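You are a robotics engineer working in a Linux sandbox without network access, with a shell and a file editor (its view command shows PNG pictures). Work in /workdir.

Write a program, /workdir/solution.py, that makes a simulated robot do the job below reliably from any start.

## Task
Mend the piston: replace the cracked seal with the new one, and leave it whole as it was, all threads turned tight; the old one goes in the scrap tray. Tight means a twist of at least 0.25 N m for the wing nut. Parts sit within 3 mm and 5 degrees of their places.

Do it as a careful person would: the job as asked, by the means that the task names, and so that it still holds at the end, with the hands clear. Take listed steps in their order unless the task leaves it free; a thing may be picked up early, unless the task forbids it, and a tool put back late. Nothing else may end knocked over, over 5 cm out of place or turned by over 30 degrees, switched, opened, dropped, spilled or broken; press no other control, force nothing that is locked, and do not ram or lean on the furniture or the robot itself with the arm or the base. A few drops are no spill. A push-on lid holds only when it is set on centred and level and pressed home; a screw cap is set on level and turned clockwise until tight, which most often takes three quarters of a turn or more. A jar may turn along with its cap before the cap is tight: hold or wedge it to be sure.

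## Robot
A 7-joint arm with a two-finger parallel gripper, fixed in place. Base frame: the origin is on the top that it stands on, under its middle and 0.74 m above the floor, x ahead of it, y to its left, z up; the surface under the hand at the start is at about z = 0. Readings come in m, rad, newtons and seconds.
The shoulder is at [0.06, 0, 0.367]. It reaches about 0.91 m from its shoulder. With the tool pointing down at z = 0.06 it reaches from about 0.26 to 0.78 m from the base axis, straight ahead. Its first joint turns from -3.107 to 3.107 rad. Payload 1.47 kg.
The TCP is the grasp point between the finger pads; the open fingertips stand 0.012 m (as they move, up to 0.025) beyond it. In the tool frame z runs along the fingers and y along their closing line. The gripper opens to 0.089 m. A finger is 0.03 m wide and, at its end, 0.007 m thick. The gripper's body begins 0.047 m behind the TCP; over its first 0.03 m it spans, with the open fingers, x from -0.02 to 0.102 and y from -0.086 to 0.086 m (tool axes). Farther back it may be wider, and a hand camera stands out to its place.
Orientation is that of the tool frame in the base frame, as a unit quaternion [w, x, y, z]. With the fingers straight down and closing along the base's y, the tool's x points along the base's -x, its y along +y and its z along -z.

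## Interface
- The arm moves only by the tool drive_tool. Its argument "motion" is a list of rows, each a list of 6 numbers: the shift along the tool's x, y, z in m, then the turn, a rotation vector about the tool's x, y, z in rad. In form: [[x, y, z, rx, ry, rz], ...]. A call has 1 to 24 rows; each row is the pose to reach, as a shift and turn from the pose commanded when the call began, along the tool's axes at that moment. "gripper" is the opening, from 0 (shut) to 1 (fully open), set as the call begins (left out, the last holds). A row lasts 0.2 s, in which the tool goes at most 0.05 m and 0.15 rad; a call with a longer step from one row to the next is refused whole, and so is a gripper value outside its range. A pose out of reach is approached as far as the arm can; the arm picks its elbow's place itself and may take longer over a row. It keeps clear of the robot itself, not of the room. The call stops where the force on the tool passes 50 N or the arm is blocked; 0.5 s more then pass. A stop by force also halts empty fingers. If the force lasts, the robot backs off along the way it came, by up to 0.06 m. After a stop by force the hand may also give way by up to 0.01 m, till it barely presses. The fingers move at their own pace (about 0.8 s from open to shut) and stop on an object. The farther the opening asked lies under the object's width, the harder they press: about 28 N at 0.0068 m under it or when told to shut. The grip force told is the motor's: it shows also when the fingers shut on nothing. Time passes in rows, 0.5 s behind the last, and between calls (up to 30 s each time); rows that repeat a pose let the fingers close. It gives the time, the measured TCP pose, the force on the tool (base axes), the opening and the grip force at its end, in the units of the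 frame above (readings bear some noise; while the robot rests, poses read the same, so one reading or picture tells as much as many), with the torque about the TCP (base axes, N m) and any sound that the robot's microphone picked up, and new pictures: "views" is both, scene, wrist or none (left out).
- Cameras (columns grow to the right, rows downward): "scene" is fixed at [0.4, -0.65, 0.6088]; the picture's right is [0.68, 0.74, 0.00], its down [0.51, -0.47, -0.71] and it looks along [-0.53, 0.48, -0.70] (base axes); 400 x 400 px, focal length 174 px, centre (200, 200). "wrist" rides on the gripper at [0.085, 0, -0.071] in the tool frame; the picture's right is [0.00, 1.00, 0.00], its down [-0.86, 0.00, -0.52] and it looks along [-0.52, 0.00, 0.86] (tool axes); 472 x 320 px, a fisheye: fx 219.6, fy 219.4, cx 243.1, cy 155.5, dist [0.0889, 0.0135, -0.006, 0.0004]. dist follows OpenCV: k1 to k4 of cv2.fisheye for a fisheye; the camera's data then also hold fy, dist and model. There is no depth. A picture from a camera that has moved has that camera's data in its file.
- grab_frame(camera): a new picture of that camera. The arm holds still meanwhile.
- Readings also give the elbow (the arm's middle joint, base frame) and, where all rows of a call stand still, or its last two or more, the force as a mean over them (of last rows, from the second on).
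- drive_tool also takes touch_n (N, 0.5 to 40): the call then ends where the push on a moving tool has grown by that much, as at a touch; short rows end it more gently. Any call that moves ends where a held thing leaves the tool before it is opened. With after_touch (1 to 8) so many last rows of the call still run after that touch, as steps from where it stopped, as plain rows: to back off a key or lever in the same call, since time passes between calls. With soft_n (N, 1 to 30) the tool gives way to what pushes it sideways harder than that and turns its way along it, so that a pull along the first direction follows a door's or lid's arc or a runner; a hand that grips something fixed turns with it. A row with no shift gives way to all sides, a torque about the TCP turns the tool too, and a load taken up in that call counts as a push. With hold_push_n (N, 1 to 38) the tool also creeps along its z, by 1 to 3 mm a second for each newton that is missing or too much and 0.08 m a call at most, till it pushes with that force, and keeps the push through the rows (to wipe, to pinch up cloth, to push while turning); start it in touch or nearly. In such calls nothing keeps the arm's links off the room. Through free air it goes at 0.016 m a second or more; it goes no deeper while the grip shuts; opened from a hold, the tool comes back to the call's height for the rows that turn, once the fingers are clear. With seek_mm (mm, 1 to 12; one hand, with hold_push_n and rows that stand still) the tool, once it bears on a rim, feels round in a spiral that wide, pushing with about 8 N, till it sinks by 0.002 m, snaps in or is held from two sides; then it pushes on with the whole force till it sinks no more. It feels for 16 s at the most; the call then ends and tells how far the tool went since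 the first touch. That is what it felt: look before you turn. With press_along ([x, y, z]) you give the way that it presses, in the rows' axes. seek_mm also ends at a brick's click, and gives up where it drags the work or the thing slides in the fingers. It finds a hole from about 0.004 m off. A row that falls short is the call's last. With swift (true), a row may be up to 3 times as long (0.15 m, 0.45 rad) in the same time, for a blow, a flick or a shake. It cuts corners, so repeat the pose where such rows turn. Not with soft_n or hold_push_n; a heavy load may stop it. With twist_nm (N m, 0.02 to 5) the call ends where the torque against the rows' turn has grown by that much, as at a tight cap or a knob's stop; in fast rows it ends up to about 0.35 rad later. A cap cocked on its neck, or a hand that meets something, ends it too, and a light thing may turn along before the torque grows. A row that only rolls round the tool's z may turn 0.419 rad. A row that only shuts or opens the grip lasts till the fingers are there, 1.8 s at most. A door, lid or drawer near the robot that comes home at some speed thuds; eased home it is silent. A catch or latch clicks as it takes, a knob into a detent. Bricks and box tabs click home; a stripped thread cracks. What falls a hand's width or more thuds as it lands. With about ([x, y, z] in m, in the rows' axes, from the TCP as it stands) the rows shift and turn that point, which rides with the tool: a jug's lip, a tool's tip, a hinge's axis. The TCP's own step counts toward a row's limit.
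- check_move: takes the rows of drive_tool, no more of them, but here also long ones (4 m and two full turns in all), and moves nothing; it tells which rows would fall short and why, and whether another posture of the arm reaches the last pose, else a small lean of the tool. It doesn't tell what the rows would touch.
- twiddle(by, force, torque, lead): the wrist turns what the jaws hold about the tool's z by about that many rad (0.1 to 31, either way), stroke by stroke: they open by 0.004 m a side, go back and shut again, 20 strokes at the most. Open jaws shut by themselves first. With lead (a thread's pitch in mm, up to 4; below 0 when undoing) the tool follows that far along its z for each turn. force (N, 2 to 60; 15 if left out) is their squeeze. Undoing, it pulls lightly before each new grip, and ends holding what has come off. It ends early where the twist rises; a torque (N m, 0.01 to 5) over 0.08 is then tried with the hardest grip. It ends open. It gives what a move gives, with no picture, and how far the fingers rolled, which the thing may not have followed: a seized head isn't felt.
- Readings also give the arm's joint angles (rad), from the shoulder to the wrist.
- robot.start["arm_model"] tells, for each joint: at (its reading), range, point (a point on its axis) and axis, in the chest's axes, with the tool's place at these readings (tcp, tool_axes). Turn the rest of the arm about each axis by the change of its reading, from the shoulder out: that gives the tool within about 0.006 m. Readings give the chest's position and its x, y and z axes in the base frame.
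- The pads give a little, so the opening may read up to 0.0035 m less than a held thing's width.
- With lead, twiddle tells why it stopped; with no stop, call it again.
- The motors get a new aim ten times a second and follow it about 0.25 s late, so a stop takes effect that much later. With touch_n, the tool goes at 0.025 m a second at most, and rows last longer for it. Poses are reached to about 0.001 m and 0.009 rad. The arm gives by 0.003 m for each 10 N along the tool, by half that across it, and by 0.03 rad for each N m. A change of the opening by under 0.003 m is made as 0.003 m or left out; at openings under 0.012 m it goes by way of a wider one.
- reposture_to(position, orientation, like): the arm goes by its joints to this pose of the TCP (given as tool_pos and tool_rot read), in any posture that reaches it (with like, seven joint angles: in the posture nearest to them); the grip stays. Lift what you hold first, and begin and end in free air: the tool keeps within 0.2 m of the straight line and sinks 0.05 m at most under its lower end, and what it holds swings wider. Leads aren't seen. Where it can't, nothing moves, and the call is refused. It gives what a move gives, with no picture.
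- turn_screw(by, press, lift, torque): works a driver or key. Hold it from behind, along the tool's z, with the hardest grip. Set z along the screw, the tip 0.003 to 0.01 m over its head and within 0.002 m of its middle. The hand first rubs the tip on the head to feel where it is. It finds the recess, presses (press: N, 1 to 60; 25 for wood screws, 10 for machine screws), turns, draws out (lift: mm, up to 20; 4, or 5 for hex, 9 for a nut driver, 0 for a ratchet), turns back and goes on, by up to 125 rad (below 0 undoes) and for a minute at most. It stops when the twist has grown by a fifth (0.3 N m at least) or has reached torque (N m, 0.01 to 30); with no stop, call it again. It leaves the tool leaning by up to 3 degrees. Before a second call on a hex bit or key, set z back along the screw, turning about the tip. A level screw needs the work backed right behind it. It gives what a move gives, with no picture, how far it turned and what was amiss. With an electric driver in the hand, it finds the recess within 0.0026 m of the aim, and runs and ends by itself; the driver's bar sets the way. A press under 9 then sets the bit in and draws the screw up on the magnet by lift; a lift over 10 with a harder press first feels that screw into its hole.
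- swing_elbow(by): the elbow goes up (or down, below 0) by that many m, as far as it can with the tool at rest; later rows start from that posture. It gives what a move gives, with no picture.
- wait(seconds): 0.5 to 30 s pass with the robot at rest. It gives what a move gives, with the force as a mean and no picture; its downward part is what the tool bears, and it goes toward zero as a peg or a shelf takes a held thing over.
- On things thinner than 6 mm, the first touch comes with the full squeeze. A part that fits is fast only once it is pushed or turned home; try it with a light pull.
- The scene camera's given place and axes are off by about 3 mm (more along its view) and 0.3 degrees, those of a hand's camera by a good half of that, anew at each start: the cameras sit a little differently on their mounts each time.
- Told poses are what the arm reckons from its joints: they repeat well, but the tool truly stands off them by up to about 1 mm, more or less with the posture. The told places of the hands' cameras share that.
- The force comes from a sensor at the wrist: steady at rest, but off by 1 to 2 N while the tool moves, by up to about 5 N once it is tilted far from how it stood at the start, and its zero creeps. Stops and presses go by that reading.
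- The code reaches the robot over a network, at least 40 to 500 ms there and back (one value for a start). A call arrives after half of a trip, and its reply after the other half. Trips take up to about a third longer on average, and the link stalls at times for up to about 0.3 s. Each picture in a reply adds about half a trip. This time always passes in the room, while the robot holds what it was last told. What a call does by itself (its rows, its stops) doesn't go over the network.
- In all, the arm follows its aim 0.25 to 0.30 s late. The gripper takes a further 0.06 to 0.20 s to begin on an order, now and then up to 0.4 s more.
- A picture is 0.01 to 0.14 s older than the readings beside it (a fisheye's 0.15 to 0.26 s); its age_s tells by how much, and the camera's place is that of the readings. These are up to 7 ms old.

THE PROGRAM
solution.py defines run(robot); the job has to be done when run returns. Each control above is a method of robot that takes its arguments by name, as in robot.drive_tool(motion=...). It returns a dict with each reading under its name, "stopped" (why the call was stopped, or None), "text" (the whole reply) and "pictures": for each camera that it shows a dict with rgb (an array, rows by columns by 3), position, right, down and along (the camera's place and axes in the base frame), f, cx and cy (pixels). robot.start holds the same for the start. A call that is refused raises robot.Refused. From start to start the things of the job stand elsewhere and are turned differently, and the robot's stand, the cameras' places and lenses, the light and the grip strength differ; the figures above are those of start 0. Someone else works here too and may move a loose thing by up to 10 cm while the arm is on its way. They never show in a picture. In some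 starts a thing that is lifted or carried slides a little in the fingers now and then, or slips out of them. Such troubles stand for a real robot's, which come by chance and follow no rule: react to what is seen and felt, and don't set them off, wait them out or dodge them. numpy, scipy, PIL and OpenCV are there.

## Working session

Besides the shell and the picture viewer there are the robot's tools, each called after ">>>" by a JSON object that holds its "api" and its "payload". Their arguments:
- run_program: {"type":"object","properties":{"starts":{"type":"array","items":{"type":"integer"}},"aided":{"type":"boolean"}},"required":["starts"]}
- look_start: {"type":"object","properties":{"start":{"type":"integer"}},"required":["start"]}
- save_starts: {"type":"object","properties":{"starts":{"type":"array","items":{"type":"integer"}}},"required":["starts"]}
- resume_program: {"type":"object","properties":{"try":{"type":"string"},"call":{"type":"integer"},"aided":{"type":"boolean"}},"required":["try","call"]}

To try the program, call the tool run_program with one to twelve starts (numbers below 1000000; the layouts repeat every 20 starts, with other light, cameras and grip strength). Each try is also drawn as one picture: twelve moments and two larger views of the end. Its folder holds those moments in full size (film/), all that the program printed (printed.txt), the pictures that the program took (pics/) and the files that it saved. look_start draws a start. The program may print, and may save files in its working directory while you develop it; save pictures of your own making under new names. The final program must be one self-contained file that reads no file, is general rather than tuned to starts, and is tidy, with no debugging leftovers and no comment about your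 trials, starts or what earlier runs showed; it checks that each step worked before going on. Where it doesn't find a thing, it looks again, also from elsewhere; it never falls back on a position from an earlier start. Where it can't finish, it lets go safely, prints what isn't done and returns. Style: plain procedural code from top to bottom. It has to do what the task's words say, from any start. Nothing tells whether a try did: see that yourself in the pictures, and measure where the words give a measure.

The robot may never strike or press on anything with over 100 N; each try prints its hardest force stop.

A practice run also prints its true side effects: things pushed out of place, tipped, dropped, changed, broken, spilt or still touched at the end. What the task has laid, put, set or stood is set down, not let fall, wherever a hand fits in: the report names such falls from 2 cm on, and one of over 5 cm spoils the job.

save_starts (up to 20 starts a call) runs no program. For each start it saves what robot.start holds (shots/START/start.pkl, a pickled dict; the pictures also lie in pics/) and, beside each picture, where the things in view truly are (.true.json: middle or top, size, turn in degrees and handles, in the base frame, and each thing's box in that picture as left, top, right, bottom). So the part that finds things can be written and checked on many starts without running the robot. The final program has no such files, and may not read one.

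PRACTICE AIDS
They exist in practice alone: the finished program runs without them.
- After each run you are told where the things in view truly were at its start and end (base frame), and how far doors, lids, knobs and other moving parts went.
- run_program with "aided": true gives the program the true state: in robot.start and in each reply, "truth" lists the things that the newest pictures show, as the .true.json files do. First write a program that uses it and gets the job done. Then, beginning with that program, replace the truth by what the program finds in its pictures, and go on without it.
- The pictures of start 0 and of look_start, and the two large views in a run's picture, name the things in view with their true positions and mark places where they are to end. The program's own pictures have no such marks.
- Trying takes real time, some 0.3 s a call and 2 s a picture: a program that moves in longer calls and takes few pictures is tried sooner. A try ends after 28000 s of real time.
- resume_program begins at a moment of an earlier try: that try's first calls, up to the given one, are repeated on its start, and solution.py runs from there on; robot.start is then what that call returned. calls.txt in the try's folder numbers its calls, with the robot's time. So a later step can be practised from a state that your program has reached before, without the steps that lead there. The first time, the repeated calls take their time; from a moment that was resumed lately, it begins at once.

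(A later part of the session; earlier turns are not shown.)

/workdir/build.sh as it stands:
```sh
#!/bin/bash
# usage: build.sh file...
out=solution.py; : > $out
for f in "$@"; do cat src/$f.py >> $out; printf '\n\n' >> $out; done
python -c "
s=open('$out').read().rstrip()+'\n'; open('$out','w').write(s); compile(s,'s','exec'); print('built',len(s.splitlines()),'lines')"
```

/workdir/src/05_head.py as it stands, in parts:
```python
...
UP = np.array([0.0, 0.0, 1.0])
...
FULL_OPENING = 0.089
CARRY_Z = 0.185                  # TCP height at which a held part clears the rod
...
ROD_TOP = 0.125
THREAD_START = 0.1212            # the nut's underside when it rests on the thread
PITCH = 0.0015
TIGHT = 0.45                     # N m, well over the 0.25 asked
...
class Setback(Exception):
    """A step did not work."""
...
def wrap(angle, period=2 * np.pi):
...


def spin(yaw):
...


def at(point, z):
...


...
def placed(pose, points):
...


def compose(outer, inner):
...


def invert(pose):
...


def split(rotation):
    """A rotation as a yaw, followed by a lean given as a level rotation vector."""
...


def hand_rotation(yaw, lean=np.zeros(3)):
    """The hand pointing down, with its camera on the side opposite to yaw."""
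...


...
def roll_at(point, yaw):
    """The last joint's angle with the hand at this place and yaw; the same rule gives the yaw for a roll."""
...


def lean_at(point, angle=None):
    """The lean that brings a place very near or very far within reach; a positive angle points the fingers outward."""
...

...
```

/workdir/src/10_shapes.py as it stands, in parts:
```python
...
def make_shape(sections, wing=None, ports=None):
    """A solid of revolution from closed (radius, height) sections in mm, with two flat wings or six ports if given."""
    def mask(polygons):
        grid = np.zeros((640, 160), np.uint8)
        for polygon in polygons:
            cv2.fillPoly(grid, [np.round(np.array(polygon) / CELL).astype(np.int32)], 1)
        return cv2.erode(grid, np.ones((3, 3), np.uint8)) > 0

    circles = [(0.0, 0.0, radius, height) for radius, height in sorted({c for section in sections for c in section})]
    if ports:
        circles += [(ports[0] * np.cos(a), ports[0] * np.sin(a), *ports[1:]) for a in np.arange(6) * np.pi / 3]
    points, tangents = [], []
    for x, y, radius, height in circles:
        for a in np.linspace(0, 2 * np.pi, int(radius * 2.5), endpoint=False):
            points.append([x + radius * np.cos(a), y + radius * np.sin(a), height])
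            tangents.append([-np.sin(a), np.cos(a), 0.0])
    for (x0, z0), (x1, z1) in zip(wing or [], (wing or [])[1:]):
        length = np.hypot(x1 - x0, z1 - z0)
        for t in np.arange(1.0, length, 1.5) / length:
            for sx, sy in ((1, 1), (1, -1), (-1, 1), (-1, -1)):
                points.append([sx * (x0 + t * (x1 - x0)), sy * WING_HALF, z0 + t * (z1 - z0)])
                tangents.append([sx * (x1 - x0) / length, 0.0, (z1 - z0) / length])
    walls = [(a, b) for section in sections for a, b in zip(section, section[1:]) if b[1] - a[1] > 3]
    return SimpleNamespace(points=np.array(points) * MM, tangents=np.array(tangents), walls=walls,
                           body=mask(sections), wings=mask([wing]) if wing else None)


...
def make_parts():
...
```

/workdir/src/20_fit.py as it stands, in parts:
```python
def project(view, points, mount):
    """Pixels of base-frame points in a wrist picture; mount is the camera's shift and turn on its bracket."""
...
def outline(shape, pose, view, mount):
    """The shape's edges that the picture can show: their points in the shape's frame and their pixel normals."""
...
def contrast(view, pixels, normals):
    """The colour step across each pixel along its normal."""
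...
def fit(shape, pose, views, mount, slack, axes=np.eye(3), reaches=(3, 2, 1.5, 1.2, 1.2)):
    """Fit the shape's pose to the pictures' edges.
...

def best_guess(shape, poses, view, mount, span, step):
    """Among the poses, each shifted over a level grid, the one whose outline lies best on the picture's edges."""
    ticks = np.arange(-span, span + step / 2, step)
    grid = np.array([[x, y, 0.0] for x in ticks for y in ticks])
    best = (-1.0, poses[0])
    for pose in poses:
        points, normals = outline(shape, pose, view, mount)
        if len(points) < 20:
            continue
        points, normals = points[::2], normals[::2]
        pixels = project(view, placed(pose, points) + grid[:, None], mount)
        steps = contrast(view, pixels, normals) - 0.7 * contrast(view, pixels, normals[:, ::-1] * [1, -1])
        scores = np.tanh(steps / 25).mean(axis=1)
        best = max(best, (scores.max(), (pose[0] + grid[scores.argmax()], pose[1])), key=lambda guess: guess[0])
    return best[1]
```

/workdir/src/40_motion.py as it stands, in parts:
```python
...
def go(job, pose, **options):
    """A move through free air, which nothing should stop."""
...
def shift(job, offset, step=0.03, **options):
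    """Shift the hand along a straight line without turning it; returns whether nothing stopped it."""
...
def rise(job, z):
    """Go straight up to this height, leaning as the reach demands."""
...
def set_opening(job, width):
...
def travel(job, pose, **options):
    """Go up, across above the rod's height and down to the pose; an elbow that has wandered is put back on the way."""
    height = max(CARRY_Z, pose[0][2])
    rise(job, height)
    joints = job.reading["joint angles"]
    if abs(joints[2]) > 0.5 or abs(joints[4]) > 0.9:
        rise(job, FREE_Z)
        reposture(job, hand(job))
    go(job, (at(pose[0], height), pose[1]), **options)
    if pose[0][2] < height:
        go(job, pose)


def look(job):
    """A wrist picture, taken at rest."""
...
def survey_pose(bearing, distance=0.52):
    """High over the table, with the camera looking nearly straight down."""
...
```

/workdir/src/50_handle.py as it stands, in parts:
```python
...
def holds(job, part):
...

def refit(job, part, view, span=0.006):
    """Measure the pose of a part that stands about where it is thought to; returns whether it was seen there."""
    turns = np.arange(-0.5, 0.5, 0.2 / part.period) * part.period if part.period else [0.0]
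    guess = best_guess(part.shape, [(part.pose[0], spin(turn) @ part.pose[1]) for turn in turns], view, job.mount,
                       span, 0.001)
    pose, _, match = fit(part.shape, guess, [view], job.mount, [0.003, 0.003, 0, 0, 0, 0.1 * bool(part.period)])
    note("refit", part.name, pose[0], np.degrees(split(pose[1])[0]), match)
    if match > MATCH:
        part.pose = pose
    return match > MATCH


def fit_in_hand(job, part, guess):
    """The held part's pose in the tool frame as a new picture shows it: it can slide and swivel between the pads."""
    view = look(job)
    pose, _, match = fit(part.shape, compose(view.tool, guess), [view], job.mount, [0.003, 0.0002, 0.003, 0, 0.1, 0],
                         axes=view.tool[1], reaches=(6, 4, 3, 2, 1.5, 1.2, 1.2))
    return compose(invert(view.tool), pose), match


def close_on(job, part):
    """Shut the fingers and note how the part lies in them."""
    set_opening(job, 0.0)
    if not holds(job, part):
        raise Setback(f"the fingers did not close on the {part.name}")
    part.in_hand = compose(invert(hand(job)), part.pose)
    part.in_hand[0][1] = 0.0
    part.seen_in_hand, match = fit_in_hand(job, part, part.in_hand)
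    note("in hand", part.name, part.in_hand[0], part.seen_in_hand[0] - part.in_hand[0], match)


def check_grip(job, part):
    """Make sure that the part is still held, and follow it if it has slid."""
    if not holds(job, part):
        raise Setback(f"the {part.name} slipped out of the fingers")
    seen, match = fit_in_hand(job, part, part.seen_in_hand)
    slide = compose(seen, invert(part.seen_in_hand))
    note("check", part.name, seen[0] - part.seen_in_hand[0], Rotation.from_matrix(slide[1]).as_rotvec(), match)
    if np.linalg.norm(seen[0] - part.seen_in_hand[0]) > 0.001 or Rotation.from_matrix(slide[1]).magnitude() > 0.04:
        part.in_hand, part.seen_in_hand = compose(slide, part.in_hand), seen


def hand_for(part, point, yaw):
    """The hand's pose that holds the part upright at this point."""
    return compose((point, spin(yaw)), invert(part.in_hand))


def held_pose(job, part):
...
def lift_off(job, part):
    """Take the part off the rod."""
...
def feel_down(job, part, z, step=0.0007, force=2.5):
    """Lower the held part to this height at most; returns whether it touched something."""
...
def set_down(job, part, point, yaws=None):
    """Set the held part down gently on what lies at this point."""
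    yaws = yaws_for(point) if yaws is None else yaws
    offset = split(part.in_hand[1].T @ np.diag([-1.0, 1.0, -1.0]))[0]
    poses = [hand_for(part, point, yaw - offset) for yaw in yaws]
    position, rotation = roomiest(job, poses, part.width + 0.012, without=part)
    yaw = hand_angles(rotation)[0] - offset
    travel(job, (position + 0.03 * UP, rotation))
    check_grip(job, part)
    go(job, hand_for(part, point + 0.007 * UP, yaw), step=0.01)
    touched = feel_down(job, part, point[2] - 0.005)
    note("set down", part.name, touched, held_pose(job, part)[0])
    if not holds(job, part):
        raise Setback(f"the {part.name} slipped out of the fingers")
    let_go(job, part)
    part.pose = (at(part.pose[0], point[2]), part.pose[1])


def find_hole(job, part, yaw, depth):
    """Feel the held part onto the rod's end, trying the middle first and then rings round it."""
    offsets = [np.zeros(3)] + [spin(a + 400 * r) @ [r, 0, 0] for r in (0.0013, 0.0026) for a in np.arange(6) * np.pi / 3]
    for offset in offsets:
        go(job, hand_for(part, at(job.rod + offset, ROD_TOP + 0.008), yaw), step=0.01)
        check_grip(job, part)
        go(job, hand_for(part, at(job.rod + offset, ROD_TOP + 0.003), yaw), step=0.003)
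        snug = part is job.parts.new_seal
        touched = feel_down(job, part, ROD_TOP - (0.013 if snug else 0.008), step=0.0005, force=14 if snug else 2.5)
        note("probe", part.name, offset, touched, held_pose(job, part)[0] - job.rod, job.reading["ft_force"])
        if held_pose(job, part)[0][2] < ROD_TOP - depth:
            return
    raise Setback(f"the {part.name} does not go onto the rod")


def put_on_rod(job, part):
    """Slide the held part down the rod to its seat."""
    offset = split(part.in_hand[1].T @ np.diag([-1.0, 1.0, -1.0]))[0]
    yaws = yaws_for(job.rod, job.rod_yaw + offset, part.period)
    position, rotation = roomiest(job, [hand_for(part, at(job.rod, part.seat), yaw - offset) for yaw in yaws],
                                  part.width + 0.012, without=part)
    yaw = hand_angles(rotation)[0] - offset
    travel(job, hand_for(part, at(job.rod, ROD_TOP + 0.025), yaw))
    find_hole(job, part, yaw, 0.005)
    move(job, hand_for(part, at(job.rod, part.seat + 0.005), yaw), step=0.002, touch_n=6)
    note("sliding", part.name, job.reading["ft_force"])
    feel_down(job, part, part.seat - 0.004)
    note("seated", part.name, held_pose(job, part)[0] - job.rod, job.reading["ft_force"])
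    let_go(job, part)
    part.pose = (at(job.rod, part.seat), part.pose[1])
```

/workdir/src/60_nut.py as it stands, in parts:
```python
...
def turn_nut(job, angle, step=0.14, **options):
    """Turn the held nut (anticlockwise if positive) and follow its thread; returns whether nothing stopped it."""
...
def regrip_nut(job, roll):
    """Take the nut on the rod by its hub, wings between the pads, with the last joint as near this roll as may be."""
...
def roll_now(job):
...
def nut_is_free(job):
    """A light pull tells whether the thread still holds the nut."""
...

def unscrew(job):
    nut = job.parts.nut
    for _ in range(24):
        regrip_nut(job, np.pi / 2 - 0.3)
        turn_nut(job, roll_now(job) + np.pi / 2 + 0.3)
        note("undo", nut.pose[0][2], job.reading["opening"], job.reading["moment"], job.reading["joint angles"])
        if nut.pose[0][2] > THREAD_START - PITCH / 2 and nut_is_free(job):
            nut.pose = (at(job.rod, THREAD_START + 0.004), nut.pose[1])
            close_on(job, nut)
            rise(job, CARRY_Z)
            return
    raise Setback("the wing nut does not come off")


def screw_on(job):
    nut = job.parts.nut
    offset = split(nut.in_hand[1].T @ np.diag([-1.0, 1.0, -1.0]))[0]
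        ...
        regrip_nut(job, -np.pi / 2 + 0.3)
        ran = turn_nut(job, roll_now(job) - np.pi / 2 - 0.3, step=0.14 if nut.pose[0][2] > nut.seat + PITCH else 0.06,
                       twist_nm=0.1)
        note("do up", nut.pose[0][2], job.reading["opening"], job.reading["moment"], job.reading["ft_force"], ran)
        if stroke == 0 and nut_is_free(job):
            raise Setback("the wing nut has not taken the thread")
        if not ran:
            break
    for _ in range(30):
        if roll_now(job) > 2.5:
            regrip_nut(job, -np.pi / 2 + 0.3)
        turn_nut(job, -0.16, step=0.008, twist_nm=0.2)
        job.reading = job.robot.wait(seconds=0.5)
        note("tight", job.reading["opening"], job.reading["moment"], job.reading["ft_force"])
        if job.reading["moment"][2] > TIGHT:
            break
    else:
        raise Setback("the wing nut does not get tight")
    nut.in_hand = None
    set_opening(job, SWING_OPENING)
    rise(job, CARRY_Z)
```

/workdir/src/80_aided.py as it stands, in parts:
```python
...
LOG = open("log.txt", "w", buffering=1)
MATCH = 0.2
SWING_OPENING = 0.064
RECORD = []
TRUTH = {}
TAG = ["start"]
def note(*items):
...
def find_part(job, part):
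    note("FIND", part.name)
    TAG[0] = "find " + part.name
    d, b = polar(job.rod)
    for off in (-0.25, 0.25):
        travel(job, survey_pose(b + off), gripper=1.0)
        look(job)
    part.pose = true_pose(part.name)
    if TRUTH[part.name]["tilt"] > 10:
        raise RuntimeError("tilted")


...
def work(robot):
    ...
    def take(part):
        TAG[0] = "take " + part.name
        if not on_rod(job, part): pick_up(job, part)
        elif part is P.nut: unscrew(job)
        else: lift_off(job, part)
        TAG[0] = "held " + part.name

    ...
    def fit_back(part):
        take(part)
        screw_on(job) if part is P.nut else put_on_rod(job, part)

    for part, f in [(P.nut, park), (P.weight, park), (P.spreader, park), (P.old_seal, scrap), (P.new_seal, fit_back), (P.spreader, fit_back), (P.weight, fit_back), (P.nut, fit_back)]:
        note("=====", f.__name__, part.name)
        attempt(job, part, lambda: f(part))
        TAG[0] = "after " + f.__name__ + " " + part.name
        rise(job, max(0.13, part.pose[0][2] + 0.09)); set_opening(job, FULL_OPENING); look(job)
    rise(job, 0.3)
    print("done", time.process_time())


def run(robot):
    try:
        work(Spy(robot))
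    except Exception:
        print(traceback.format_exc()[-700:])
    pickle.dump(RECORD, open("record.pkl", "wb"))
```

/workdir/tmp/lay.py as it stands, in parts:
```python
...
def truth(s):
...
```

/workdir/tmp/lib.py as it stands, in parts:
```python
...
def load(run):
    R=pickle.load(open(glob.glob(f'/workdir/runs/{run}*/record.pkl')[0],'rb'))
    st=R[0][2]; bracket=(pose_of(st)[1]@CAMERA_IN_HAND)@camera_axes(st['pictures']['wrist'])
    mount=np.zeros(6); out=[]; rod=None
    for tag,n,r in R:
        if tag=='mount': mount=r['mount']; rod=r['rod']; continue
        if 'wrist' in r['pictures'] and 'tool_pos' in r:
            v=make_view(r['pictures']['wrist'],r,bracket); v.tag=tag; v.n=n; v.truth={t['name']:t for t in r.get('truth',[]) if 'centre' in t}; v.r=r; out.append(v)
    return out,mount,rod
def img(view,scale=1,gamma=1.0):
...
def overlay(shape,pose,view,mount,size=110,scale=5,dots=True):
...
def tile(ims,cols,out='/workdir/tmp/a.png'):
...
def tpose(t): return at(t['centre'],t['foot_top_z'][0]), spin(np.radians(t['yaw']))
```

```bash
cd /workdir; for s in 1 2 3 4 5 6 7 12 17; do echo == $s $(grep "^stack" runs/013_start$s/log.txt); grep -E "^check|^in hand|^refit" runs/013_start$s/log.txt | python -c "
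import sys,re
o=[]
for l in sys.stdin:
    n=re.findall(r'-?\d+\.\d*(?:e[-+]\d+)?',l); n=[float(x) for x in n]; w=l.split()
    if w[0]=='check': o.append('c:%s(%.1f %.1f %.0f|%.2f)'%(w[1][:2],n[0],n[2],n[4]/17.45,n[-1]))
    elif w[0]=='in': o.append('H:%s(%.1f %.1f|%.2f)'%(w[2][:2],n[3],n[5],n[-1]))
    else: o.append('R:%s(%.2f)'%(w[1][:2],n[-1]))
print(' '.join(o[:26]))"; done
```

```text
== 1 stack [ 282.8 -424.4 0. ] 135.2184 [ 0.5 0.1 -1.7 -5.5 0.2 -0.1] 0.4818
H:wi(1.0 0.0|0.26) c:wi(-0.2 0.1 -0|0.20) H:va(-0.5 0.3|0.38) c:va(-0.3 0.1 -0|0.58) H:sp(-1.6 1.0|0.36) c:sp(0.0 -0.1 -0|0.51) H:cr(-0.4 -1.1|0.32) c:cr(0.3 0.0 1|0.34) R:se(0.03) R:se(0.69) H:se(0.2 0.2|0.60) c:se(-0.5 0.4 -0|0.51) R:sp(0.58) H:sp(-1.2 0.9|0.52) c:sp(0.4 -0.2 1|0.62) R:va(0.59) H:va(-0.1 0.8|0.48) c:va(-0.0 0.2 0|0.45) R:wi(0.59) H:wi(1.2 -0.6|0.70) c:wi(-0.8 0.8 -0|0.54) c:wi(0.3 -0.2 0|0.54) c:wi(0.0 0.0 0|0.52)
== 2 stack [ 141.5 -424.5 0. ] 134.8694 [-0.2 -1.3 0.9 -5.4 2.2 1.6] 0.4680
H:wi(0.1 -0.3|0.26) c:wi(-0.2 0.0 -0|0.23) H:va(-0.3 -0.0|0.43) H:va(0.3 0.7|0.49) c:va(-0.3 1.8 -0|0.57) H:sp(-1.4 0.1|0.38) c:sp(0.9 -0.2 1|0.54) H:cr(-0.0 -1.9|0.30) c:cr(-0.6 2.2 2|0.46) R:se(0.67) H:se(0.1 0.0|0.59) c:se(-0.2 0.2 -0|0.50) R:sp(0.63) H:sp(-0.3 0.2|0.45) c:sp(-0.3 0.3 0|0.60) R:va(0.59) H:va(-0.1 0.5|0.46) c:va(0.0 -0.1 -0|0.53) R:wi(0.22) H:wi(-0.5 0.1|0.21) c:wi(-0.6 0.5 -0|0.14)
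== 3 stack [450.5 100. 0. ] -179.6061 [ 1.5 0.5 -1.3 -3.4 0.8 0.1] 0.3812
H:wi(0.4 0.6|0.18) c:wi(1.0 3.1 -2|0.12) H:va(0.2 0.1|0.26) c:va(-1.0 0.5 -1|0.43) H:sp(-2.0 0.8|0.28) c:sp(-0.1 0.5 1|0.41) H:cr(-1.2 0.9|0.31) c:cr(-0.4 0.2 -1|0.38) R:se(0.66) H:se(-0.6 -0.2|0.46) c:se(-0.6 0.5 -0|0.47) R:sp(0.49) H:sp(-0.9 0.9|0.36) c:sp(0.2 -0.1 0|0.40) R:va(0.52) H:va(-0.3 0.7|0.36) c:va(-0.2 0.2 -1|0.41) R:wi(0.46) H:wi(1.1 -0.3|0.45) c:wi(-0.8 0.6 -0|0.44)
== 4 stack [ 350. -200.2 0. ] 179.7016 [ 0.7 0.7 0.2 -2.3 2.8 1.6] 0.4776
H:wi(-0.4 -0.3|0.22) c:wi(-0.2 0.2 -0|0.18) H:va(-0.0 0.2|0.38) c:va(-0.4 0.1 -1|0.54) H:sp(-0.6 0.5|0.46) c:sp(0.6 -0.2 1|0.55) H:cr(-0.3 0.3|0.38) c:cr(0.2 0.1 1|0.42) R:se(0.70) H:se(-0.4 0.2|0.58) c:se(-0.2 0.1 -0|0.57) R:sp(0.57) H:sp(-1.0 1.0|0.54) c:sp(0.5 -0.4 0|0.60) R:va(0.64) H:va(-0.5 0.5|0.51) c:va(-0.1 0.1 -0|0.51) R:wi(0.31) H:wi(2.0 0.8|0.24) c:wi(-0.4 0.5 0|0.14) c:wi(0.1 0.1 0|0.17) c:wi(0.8 -0.5 1|0.14) c:wi(0.2 -0.0 -0|0.14) c:wi(-0.1 0.1 -2|0.15) c:wi(0.4 -0.1 -1|0.16) c:wi(0.5 -0.4 -2|0.18)
== 5 stack [ 176.3 -247.8 0. ] 134.7268 [ 0.6 -0.2 3.5 -5.6 0.6 0. ] 0.4535
H:wi(0.4 -0.5|0.25) c:wi(-0.7 0.6 -0|0.24) H:va(-0.3 -0.1|0.43) c:va(-0.6 0.2 -1|0.46) H:sp(-1.7 -0.4|0.32) c:sp(0.3 0.8 2|0.58) H:cr(-0.6 0.2|0.30) c:cr(-0.4 0.4 -0|0.46) R:se(0.71) H:se(0.2 -0.2|0.65) c:se(0.0 -0.1 0|0.50) R:sp(0.67) H:sp(-0.4 0.3|0.54) c:sp(0.2 -0.0 1|0.49) R:va(0.61) H:va(-0.5 0.6|0.48) c:va(0.3 -0.1 1|0.46) R:wi(0.52) H:wi(0.9 -0.8|0.62) c:wi(-0.2 0.3 -1|0.43) c:wi(0.1 -1.0 -3|0.41) c:wi(-0.2 0.8 -1|0.43)
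== 6 stack [ 176.9 -388.8 0. ] 135.1324 [ 1.3 0.1 1.3 -0.1 -0.1 -0.2] 0.4517
H:wi(-0.3 -1.5|0.16) R:wi(0.64) R:wi(0.57) R:wi(0.68)
== 7 stack [ 141.1 -495.6 0. ] 134.9562 [-0.2 0.6 1.5 -7.5 3.9 2.5] 0.4297
H:wi(-0.8 -0.0|0.34) c:wi(-0.5 0.1 -2|0.20) H:va(0.1 0.2|0.36) c:va(-1.5 0.4 -8|0.28) H:sp(-0.8 0.5|0.36) c:sp(-0.0 0.2 0|0.52) H:cr(0.1 0.1|0.31) c:cr(-0.3 0.4 0|0.42) R:se(0.60) H:se(0.0 0.3|0.54) c:se(-0.4 0.2 -0|0.46) R:sp(0.50) H:sp(-0.6 0.8|0.56) c:sp(0.3 -0.3 0|0.48) R:va(0.55) H:va(-0.4 0.9|0.42) c:va(0.1 0.0 0|0.47) R:wi(0.21) H:wi(-2.0 0.7|0.21) c:wi(0.1 0.2 3|0.15)
== 12 stack [ 300.4 -199.9 0. ] -179.7866 [ 0.6 -2.3 2.9 -5.2 2. 1.1] 0.4585
H:wi(-0.8 1.0|0.23) c:wi(0.2 -0.3 -1|0.26) H:va(-0.6 0.3|0.40) c:va(0.0 -0.1 0|0.42) H:sp(-0.8 -0.1|0.46) c:sp(0.2 0.3 1|0.53) H:cr(-0.3 0.3|0.36) c:cr(-0.7 0.5 -1|0.41) R:se(0.62) H:se(-0.1 0.1|0.46) c:se(-0.3 0.2 -0|0.57) R:sp(0.18) R:sp(0.52) H:sp(-0.8 0.8|0.51) c:sp(0.1 -0.5 -1|0.61) R:va(0.59) H:va(-0.7 0.9|0.47) c:va(0.1 -0.0 0|0.52) R:wi(0.31) H:wi(1.4 -0.1|0.19) c:wi(-0.5 0.7 1|0.15) c:wi(-0.4 0.6 2|0.16) c:wi(-0.5 0.7 1|0.14) c:wi(-0.1 0.4 1|0.14)
== 17 stack [ 212.2 -495.1 0. ] 135.1677 [ 0. -0.6 -0.1 -4. 1.8 1.1] 0.4315
H:wi(0.2 0.2|0.27) c:wi(0.0 -0.2 -1|0.18) H:va(-0.5 0.3|0.39) c:va(-0.3 0.1 -0|0.48) H:sp(-0.9 -2.4|0.27) c:sp(0.3 2.4 4|0.44) H:cr(-0.6 0.3|0.29)
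```

```bash
cd /workdir; cat > tmp/t.py <<'EOF_PY'
exec(open('/workdir/tmp/lib.py').read())
P=make_parts(); ims=[]
for s,name,part,k in ((4,'wing nut',P.nut,-2),(4,'wing nut',P.nut,-1),(1,'wing nut',P.nut,-1),(7,'wing nut',P.nut,-2),(1,'spreader',P.spreader,-1),(1,'valve weight',P.weight,-1)):
    V,mount,rod=load(f'013_start{s}/'[:-1]+'/../013_start%d'%s) if 0 else load(f'013_start{s}/')
    v=[v for v in V if v.tag=='take '+name][k]
    pose,_,m=fit(part.shape,tpose(v.truth[name]),[v],mount,[.003,.003,0,0,0,.1]); print(name,(pose[0]-tpose(v.truth[name])[0])*1000,np.degrees(split(pose[1])[0]),v.truth[name]['yaw'],m)
    ims.append(overlay(part.shape,pose,v,mount,100,5.4))
tile(ims,3)
EOF_PY
sed -i "s#glob.glob(f'/workdir/runs/{run}\*/record.pkl')\[0\]#(f'/workdir/runs/{run}record.pkl' if run.endswith('/') else glob.glob(f'/workdir/runs/{run}*/record.pkl')[0])#" tmp/lib.py; python tmp/t.py
```

```text
wing nut [ 0.89587681 -0.97651744  0.        ] 138.8252074089539 139.0 0.5867193937301636
wing nut [-0.50359498 -0.29950073  0.        ] 138.1073786615785 139.0 0.5287906527519226
wing nut [-0.37395284 -0.24406201  0.        ] 119.39540731750357 119.0 0.6715401411056519
wing nut [-0.35427597 -0.98785062  0.        ] 78.83404826752859 79.0 0.5056759119033813
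spreader [-0.29510146  0.44683624  0.        ] 165.82683631632 165.0 0.47817349433898926
valve weight [0.48640583 0.35319875 0.        ] 135.04411842253725 135.0 0.4721182882785797
```

View /workdir/tmp/a.png

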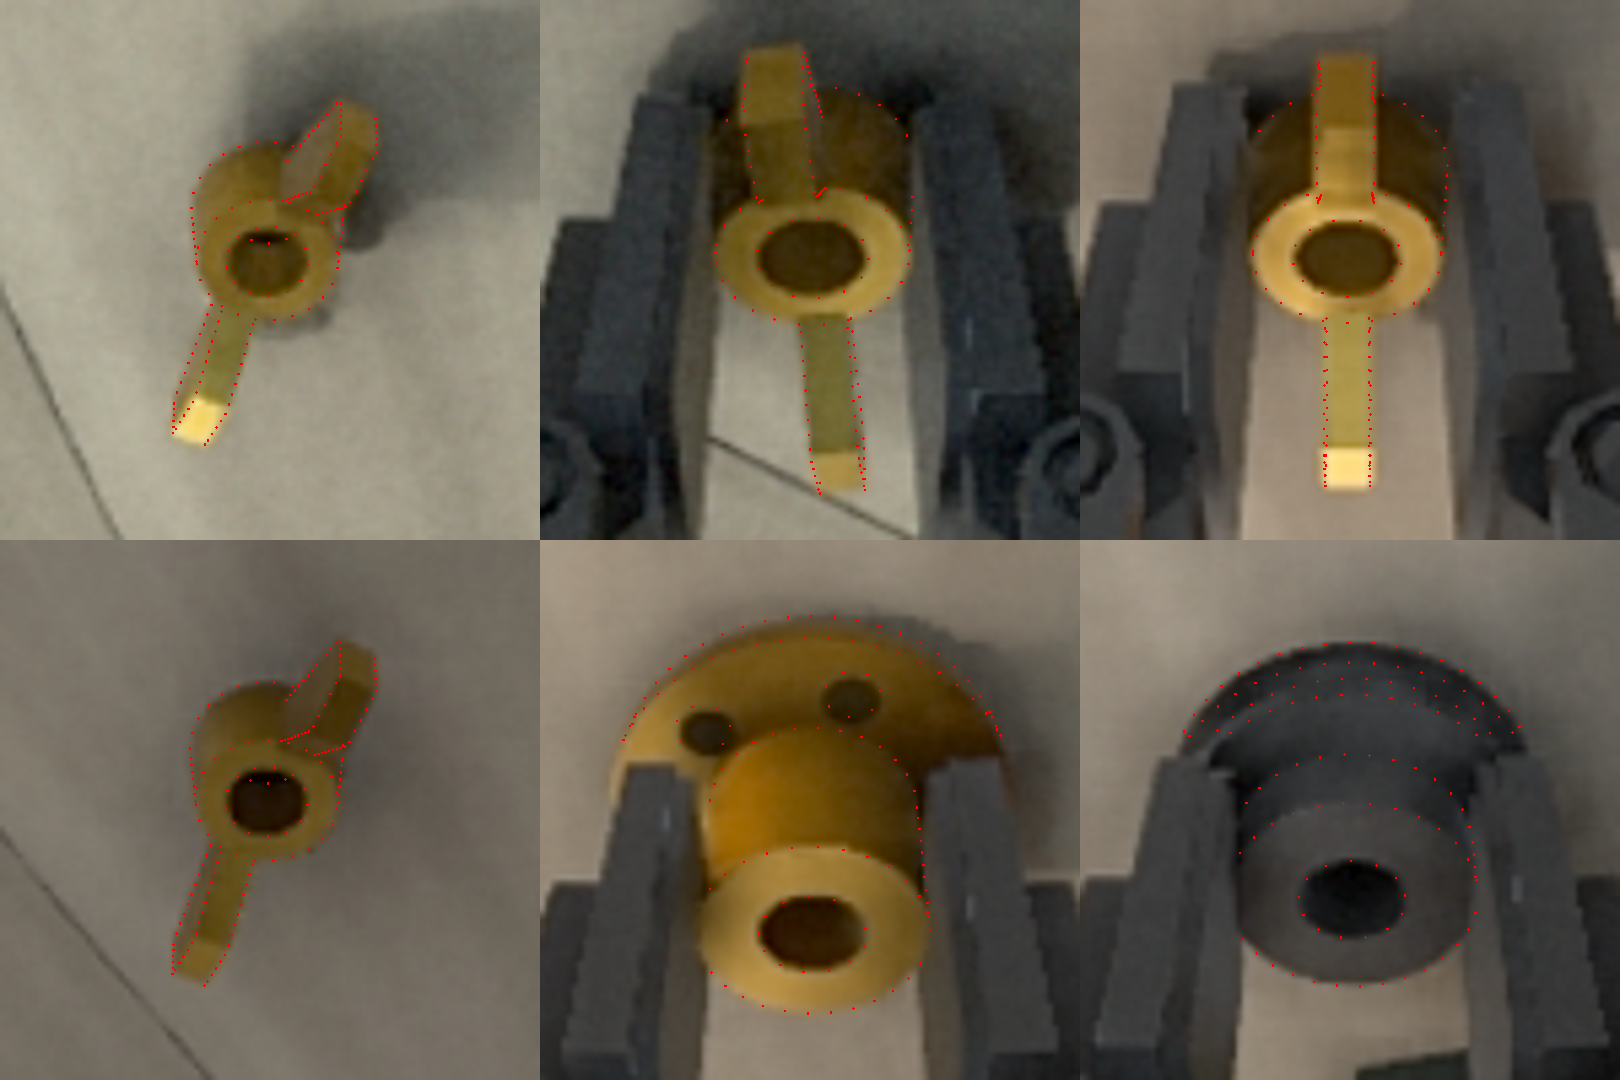

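```bash
cd /workdir; cat > tmp/t.py <<'EOF_PY'
exec(open('/workdir/tmp/lib.py').read())
ims=[]
for s in (1,2,3,4,5,6,7,12,17):
    V,mount,rod=load(f'013_start{s}/')
    ims.append(img([v for v in V if v.tag=='survey'][2],1.15))
tile(ims,3)
EOF_PY
python tmp/t.py
```

```text
(no output)
```

View /workdir/tmp/a.png

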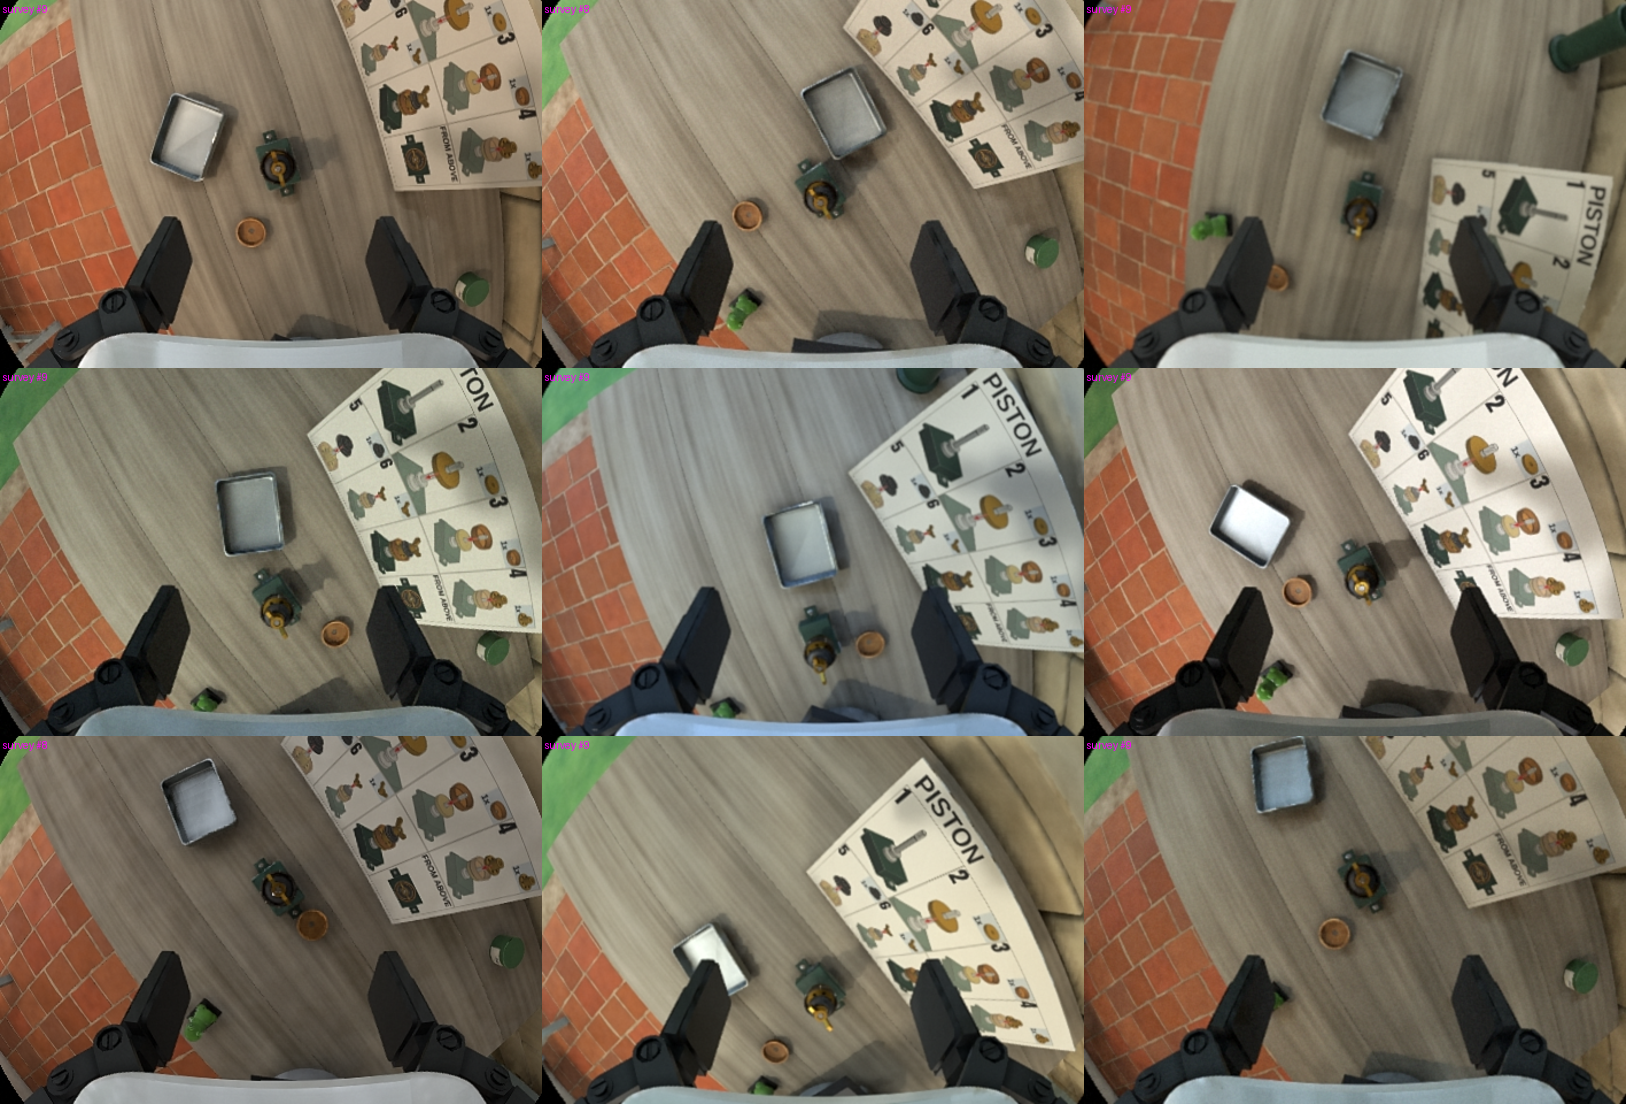

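```bash
cd /workdir; python - <<'EOF_PY'
p='src/10_shapes.py'; s=open(p).read()
s=s.replace("int(radius * 2.5)","int(radius * 3) + 8")
s=s.replace('''    walls = [''','''    for x, z in (wing or [])[1:-1]:
        points += [[side * x, y, z] for side in (-1, 1) for y in (-1.2, 0.0, 1.2)]
        tangents += [[0.0, 1.0, 0.0]] * 6
    walls = [''')
s=s.replace("np.arange(1.0, length, 1.5)","np.arange(1.0, length, 2.0)")
open(p,'w').write(s)
p='src/20_fit.py'; s=open(p).read()
s=s[:s.index("def best_guess")]+'''def best_fit(shape, poses, views, mount, span, slack, axes=np.eye(3), step=0.001):
    """Try the poses, each shifted over a level grid, and fit the most promising; returns the best pose and its match."""
    ticks = np.arange(-span, span + step / 2, step)
    grid = np.array([[x, y, 0.0] for x in ticks for y in ticks])
    guesses = []
    for pose in poses:
        scores = np.zeros(len(grid))
        for view in views:
            points, normals = outline(shape, pose, view, mount)
            if len(points) >= 20:
                points, normals = points[::2], normals[::2]
                pixels = project(view, placed(pose, points) + grid[:, None], mount)
                steps = contrast(view, pixels, normals) - 0.7 * contrast(view, pixels, normals[:, ::-1] * [1, -1])
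                scores += np.tanh(steps / 25).mean(axis=1)
        guesses.append((scores.max(), (pose[0] + grid[scores.argmax()], pose[1])))
    guesses.sort(key=lambda guess: -guess[0])
    fits = [fit(shape, pose, views, mount, slack, axes) for _, pose in guesses[:4]]
    pose, _, match = max(fits, key=lambda result: result[2])
    return pose, match
'''
open(p,'w').write(s)
EOF_PY
cat > tmp/t.py <<'EOF_PY'
exec(open('/workdir/tmp/lib.py').read())
import time
P=make_parts(); rng=np.random.default_rng(0)
for s in (1,2,3,4,5,6,7,12,17):
    V,mount,rod=load(f'013_start{s}/'); o=[]
    for part in vars(P).values():
      for v in V:
        if v.tag in('take '+part.name,'after park '+part.name) and v.opening>0.08 and part.name in v.truth and v.truth[part.name]['foot_top_z'][0]<0.002:
            T=tpose(v.truth[part.name]); 
            if np.linalg.norm(T[0][:2]-v.tool[0][:2])>0.02: continue
            p0=T[0]+np.r_[rng.uniform(-.004,.004,2),0]; t=time.time()
            ys=np.arange(0,part.period,0.1)+rng.uniform() if part.period else [0]
            pose,m=best_fit(part.shape,[(p0,spin(y)) for y in ys],[v],mount,0.006,[.003,.003,0,0,0,.1*bool(part.period)])
            e=(pose[0]-T[0])@v.tool[1]*1000
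            o.append('%s(%.1f %.1f %.0f|%.2f)'%(part.name[:2],e[0],e[1],np.degrees(wrap(split(pose[1])[0]-split(T[1])[0],part.period)) if part.period else 0,m))
    print(s,' '.join(o),'%.1f'%(time.time()-t))
EOF_PY
python tmp/t.py; grep -n -A3 -B3 "truth seal" runs/013_start1/log.txt | head -12 | cut -c1-120;  grep -n -B4 "truth spreader" runs/013_start12/log.txt | sed -n '/fit_back\|FIND\|refit/,$p' | head -0; sed -n '/fit_back spreader/,/FIND/p' runs/013_start12/log.txt | cut -c1-120;  sed -n '/fit_back seal/,/FIND/p' runs/013_start1/log.txt | cut -c1-120
```

```text
1 wi(0.2 -0.4 1|0.61) wi(0.4 -0.5 1|0.59) va(0.1 -0.5 0|0.66) va(0.2 -0.4 0|0.57) sp(-0.7 -0.4 -0|0.56) sp(-0.4 -0.4 1|0.58) 0.1
2 wi(-0.2 -0.4 -0|0.61) wi(-0.0 -0.5 0|0.57) va(-0.5 -0.1 0|0.63) va(-0.4 -0.3 0|0.59) sp(-0.6 0.0 0|0.71) sp(-0.5 0.0 0|0.64) se(0.2 -0.6 0|0.68) 0.0
3 wi(0.2 -0.1 1|0.43) wi(0.4 -0.0 -0|0.48) va(0.0 -0.4 0|0.49) va(0.2 -0.2 0|0.53) sp(1.0 -0.5 1|0.52) sp(1.1 0.0 0|0.51) se(0.7 -0.2 0|0.66) 0.0
4 wi(0.8 0.6 -0|0.64) wi(1.1 0.7 -0|0.61) va(0.1 0.6 0|0.65) va(0.3 0.4 0|0.64) sp(-0.0 0.5 0|0.71) sp(-0.2 0.6 -0|0.59) se(-0.4 0.4 0|0.70) 0.0
5 wi(-0.4 1.5 -0|0.65) wi(-0.1 1.4 -1|0.54) va(-0.6 1.2 0|0.64) va(-0.4 1.5 0|0.60) sp(0.3 1.3 0|0.74) sp(0.2 1.3 -0|0.68) se(0.4 0.9 0|0.71) 0.0
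6 wi(-0.2 -0.1 -0|0.65) wi(-0.2 -0.1 -0|0.58) wi(-0.2 -0.0 -0|0.65) 0.1
7 wi(0.8 0.6 -0|0.52) wi(0.9 0.6 -0|0.53) va(0.7 0.8 0|0.62) va(0.4 0.9 0|0.56) sp(1.0 0.6 0|0.51) sp(1.1 0.2 -0|0.50) se(0.0 -1.3 0|0.61) 0.0
12 wi(0.2 0.2 0|0.62) wi(0.0 0.1 -0|0.65) va(0.5 -0.0 0|0.61) va(0.4 -0.3 0|0.60) se(0.2 0.1 0|0.62) 0.0
17 wi(-0.1 -0.5 0|0.60) va(-0.2 -0.2 0|0.56) sp(-0.2 0.0 -0|0.55) 0.1
173-   #132 drive 332.2 [ 198.  -277.4   39.6] y150 0.036 [-0.5, 0.6, 0.1] -0.01 
174-   #133 drive 333.8 [ 198.3 -276.7   69.5] y150 0.036 [-0.5, 0.5, 0.3] -0.02 
175-   #134 drive 335.4 [ 197.2 -277.2  130.2] y150 0.036 [-0.3, 0.3, 0.6] -0.03 
176:      truth seal [0.326, -0.213, 0.009] -99.0000 0 
177-   #135 drive 337.2 [ 197.4 -277.2  130. ] y150 0.0889 [-0.1, 0.5, 0.4] -0.03 
178-   #136 drive 338.4 [ 197.4 -277.2  130. ] y150 0.0889 [-0.2, 0.6, 0.4] -0.03 
179-===== scrap cracked seal
--
225-   #170 drive 408.1 [ 325.7 -212.3   25.6] y75 0.0576 [-0.7, 0.5, 0.5] -0.03 
226-in hand seal [ 0.1  0.  25.6] [0.2 0.1 0.2] 0.6023
227-   #171 drive 410.5 [ 325.5 -212.8  185. ] y75 0.0576 [-0.5, 0.6, -0.3] -0.03 
228:      truth seal [0.325, -0.213, 0.168] -99.0000 0 [ 0.3  0.4 17. ]
===== fit_back spreader
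   #176 drive 363.7 [ 304.3 -203.8  185. ] y138 0.0887 [0.0, 0.0, -0.7] 0.01 
   #177 drive 365.9 [ 357.5 -104.5  185.7] y-180 0.0887 [-0.1, 0.0, -0.2] 0.0 
   #178 drive 367.2 [ 357.7 -105.    89.8] y180 0.0887 [-0.1, 0.1, -0.4] 0.0 
   #179 drive 368.1 [ 357.7 -104.9   89.9] y180 0.0887 [0.0, 0.2, -0.3] 0.0 
refit spreader [ 353.4 -104.6    0. ] -157.6913 0.1830
   #180 drive 369.7 [ 357.  -105.3  185.1] y180 0.0887 [-0.1, -0.2, -0.1] 0.01 
FIND spreader
===== fit_back seal
   #154 drive 376.1 [ 459.6 -390.9  184. ] y-174 0.0889 [-0.4, 0.5, -0.3] -0.01 
   #155 drive 378.5 [ 269.4 -280.6  186. ] y150 0.0889 [-0.4, 0.6, 0.0] -0.02 
   #156 drive 380.2 [ 269.1 -282.5   74.9] y150 0.0889 [-0.6, 0.5, 0.1] -0.02 
   #157 drive 381.4 [ 269.1 -282.4   74.9] y150 0.0889 [-0.8, 0.4, 0.0] -0.01 
refit seal [ 262.4 -282.1    0. ] -99.0000 0.0284
   #158 drive 383.4 [ 269.6 -282.1  185.5] y150 0.0889 [-0.5, 0.4, -0.1] -0.02 
FIND seal
```

```bash
cd /workdir; python - <<'EOF_PY'
import re
p='src/50_handle.py'; s=open(p).read()
def sub(name,new):
    global s
    a=s.index(f"def {name}("); m=re.search(r"\n\n\ndef ",s[a:]); b=a+m.start() if m else len(s)
    s=s[:a]+new.strip("\n")+s[b:]+("" if m else "\n")
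sub("refit",'''
def refit(job, part, view, span=0.006):
    """Measure the pose of a part that stands about where it is thought to; returns whether it was seen there."""
    turns = np.arange(0, part.period, 0.1) if part.period else [0.0]
    pose, match = best_fit(part.shape, [(part.pose[0], spin(turn) @ part.pose[1]) for turn in turns], [view], job.mount,
                           span, [0.003, 0.003, 0, 0, 0, 0.1 * bool(part.period)])
    note("refit", part.name, pose[0], np.degrees(split(pose[1])[0]), match)
    if match > MATCH:
        part.pose = pose
    return match > MATCH
''')
sub("fit_in_hand",'''
def fit_in_hand(job, part, view, guess):
    """The held part's pose in the tool frame as the picture shows it: it can slide and swivel between the pads."""
    pose, _, match = fit(part.shape, compose(view.tool, guess), [view], job.mount, [0.003, 0.0002, 0.003, 0, 0.1, 0],
                         axes=view.tool[1], reaches=(6, 4, 3, 2, 1.5, 1.2, 1.2))
    return compose(invert(view.tool), pose), match
''')
sub("close_on",'''
def close_on(job, part):
    """Shut the fingers and note how the part lies in them."""
    set_opening(job, 0.0)
    if not holds(job, part):
        raise Setback(f"the fingers did not close on the {part.name}")
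    view = look(job)
    pose = fit(part.shape, part.pose, [view], job.mount, [0.001, 0.001, 0, 0, 0, 0.05 * bool(part.period)])[0]
    part.in_hand = compose(invert(view.tool), pose)
    before = compose(invert(view.tool), part.pose)
    note("closed", part.name, part.in_hand[0], before[0])
    part.in_hand[0][1] = 0.0
    part.seen_in_hand, match = fit_in_hand(job, part, view, part.in_hand)
    note("in hand", part.name, part.in_hand[0], part.seen_in_hand[0] - part.in_hand[0], match)
''')
s=s.replace("seen, match = fit_in_hand(job, part, part.seen_in_hand)","seen, match = fit_in_hand(job, part, look(job), part.seen_in_hand)")
sub("hand_for",'''
def hand_for(part, point, yaw):
    """The hand's pose that holds the part at this point, as upright as the reach allows."""
    return compose((point, Rotation.from_rotvec(lean_at(point)).as_matrix() @ spin(yaw)), invert(part.in_hand))
''')
s=s.replace("""    go(job, hand_for(part, point + 0.007 * UP, yaw), step=0.01)
""","""    go(job, hand_for(part, point + (0.007 + 0.03 * np.linalg.norm(lean_at(point))) * UP, yaw), step=0.01)
""")
sub("find_hole",'''
def find_hole(job, part, yaw, depth):
    """Feel the held part onto the rod: its end is tapered, so the search circles the spot where the part sank lowest."""
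    middle, lowest, misses = job.rod, np.inf, 0
    for _ in range(24):
        spot = middle + spin(2.4 * misses) @ [0.0007 * np.sqrt(misses), 0.0, 0.0]
        go(job, hand_for(part, at(spot, ROD_TOP + 0.008), yaw), step=0.01)
        check_grip(job, part)
        go(job, hand_for(part, at(spot, ROD_TOP + 0.003), yaw), step=0.003)
        snug = part is job.parts.new_seal
        touched = feel_down(job, part, ROD_TOP - (0.013 if snug else 0.008), step=0.0005, force=14 if snug else 3)
        foot = held_pose(job, part)[0]
        note("probe", part.name, spot - job.rod, touched, foot - job.rod, job.reading["ft_force"])
        if foot[2] < ROD_TOP - depth:
            return
        middle, lowest, misses = (foot, foot[2], 1) if foot[2] < lowest - 0.0005 else (middle, lowest, misses + 1)
    raise Setback(f"the {part.name} does not go onto the rod")
''')
s=s.replace("feel_down(job, part, part.seat - 0.004)","feel_down(job, part, part.seat - 0.006, force=8 if part is job.parts.new_seal else 3)")
open(p,'w').write(s)

p='src/60_nut.py'; s=open(p).read()
sub("unscrew",'''
def unscrew(job):
    """Turn the nut off the thread and leave it resting on the rod's end."""
    nut = job.parts.nut
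    for _ in range(24):
        regrip_nut(job, np.pi / 2 - 0.3)
        turn_nut(job, roll_now(job) + np.pi / 2 + 0.3)
        if nut.pose[0][2] > THREAD_START - PITCH / 2 and nut_is_free(job):
            shift(job, -0.005 * UP, step=0.0007, touch_n=2.5)
            set_opening(job, SWING_OPENING)
            nut.pose = (at(job.rod, THREAD_START), nut.pose[1])
            shift(job, 0.03 * UP, step=0.01)
            refit(job, nut, look(job), span=0.001)
            return
    raise Setback("the wing nut does not come off")
''')
a=s.index("    for _ in range(30):"); b=s.index("    nut.in_hand = None")
s=s[:a]+'''    for _ in range(30):
        if roll_now(job) > 2.5:
            regrip_nut(job, -np.pi / 2 + 0.3)
        if not turn_nut(job, -0.19, step=0.008, twist_nm=0.35):
            for _ in range(8):
                turn_nut(job, -0.006)
                job.reading = job.robot.wait(seconds=0.5)
                note("tight", job.reading["opening"], job.reading["moment"], job.reading["ft_force"])
                if job.reading["moment"][2] > TIGHT:
                    break
            if job.reading["moment"][2] > TIGHT:
                break
    else:
        raise Setback("the wing nut does not get tight")
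'''+s[b:]
open(p,'w').write(s)

p='src/80_aided.py'; s=open(p).read()
s=s.replace("elif part is P.nut: unscrew(job)\n        else: lift_off(job, part)","else:\n            if part is P.nut and part.pose[0][2] < THREAD_START - 0.001: unscrew(job)\n            lift_off(job, part)")
s=s.replace("MATCH = 0.2\n","MATCH = 0.3\n").replace("print(traceback.format_exc()[-700:])","note(traceback.format_exc()); print(traceback.format_exc()[-80:])")
s=s.replace("""set_opening(job, FULL_OPENING); look(job)
""","""set_opening(job, FULL_OPENING); look(job)
        if f is scrap:
            TAG[0] = "resurvey"
            for off, dist in ((0.3, 0.5), (0, 0.56), (-0.3, 0.5)):
                travel(job, survey_pose(b + off, dist)); look(job)
""")
s=s.replace("for off in (-0.25, 0.25):\n        travel(job, survey_pose(b + off), gripper=1.0)","for off, dist in ((0.3, 0.5), (0, 0.56), (-0.3, 0.5)):\n        travel(job, survey_pose(b + off, dist), gripper=1.0)")
s=s.replace("""    if TRUTH[part.name]["tilt"] > 10:
""","""    note("FOUND", TRUTH[part.name])
    if TRUTH[part.name]["tilt"] > 10:
        for roll in (-1.5, 0, 1.5):
            travel(job, (at(part.pose[0], 0.16), hand_rotation(roll_at(part.pose[0], roll)))); look(job)
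""")
open(p,'w').write(s)
p='src/40_motion.py'; s=open(p).read()
s=s.replace('''    height = max(CARRY_Z, pose[0][2])
    rise(job, height)
''','''    height = max(CARRY_Z, pose[0][2])
    rise(job, max(CARRY_Z, min(height, 0.3)))
''')
s=s.replace('''    go(job, (at(pose[0], height), pose[1]), **options)''','''    go(job, (at(pose[0], height), pose[1]), **options)''')
open(p,'w').write(s)
EOF_PY
./build.sh 05_head 10_shapes 20_fit 40_motion 50_handle 60_nut 80_aided
```

```text
built 919 lines
```

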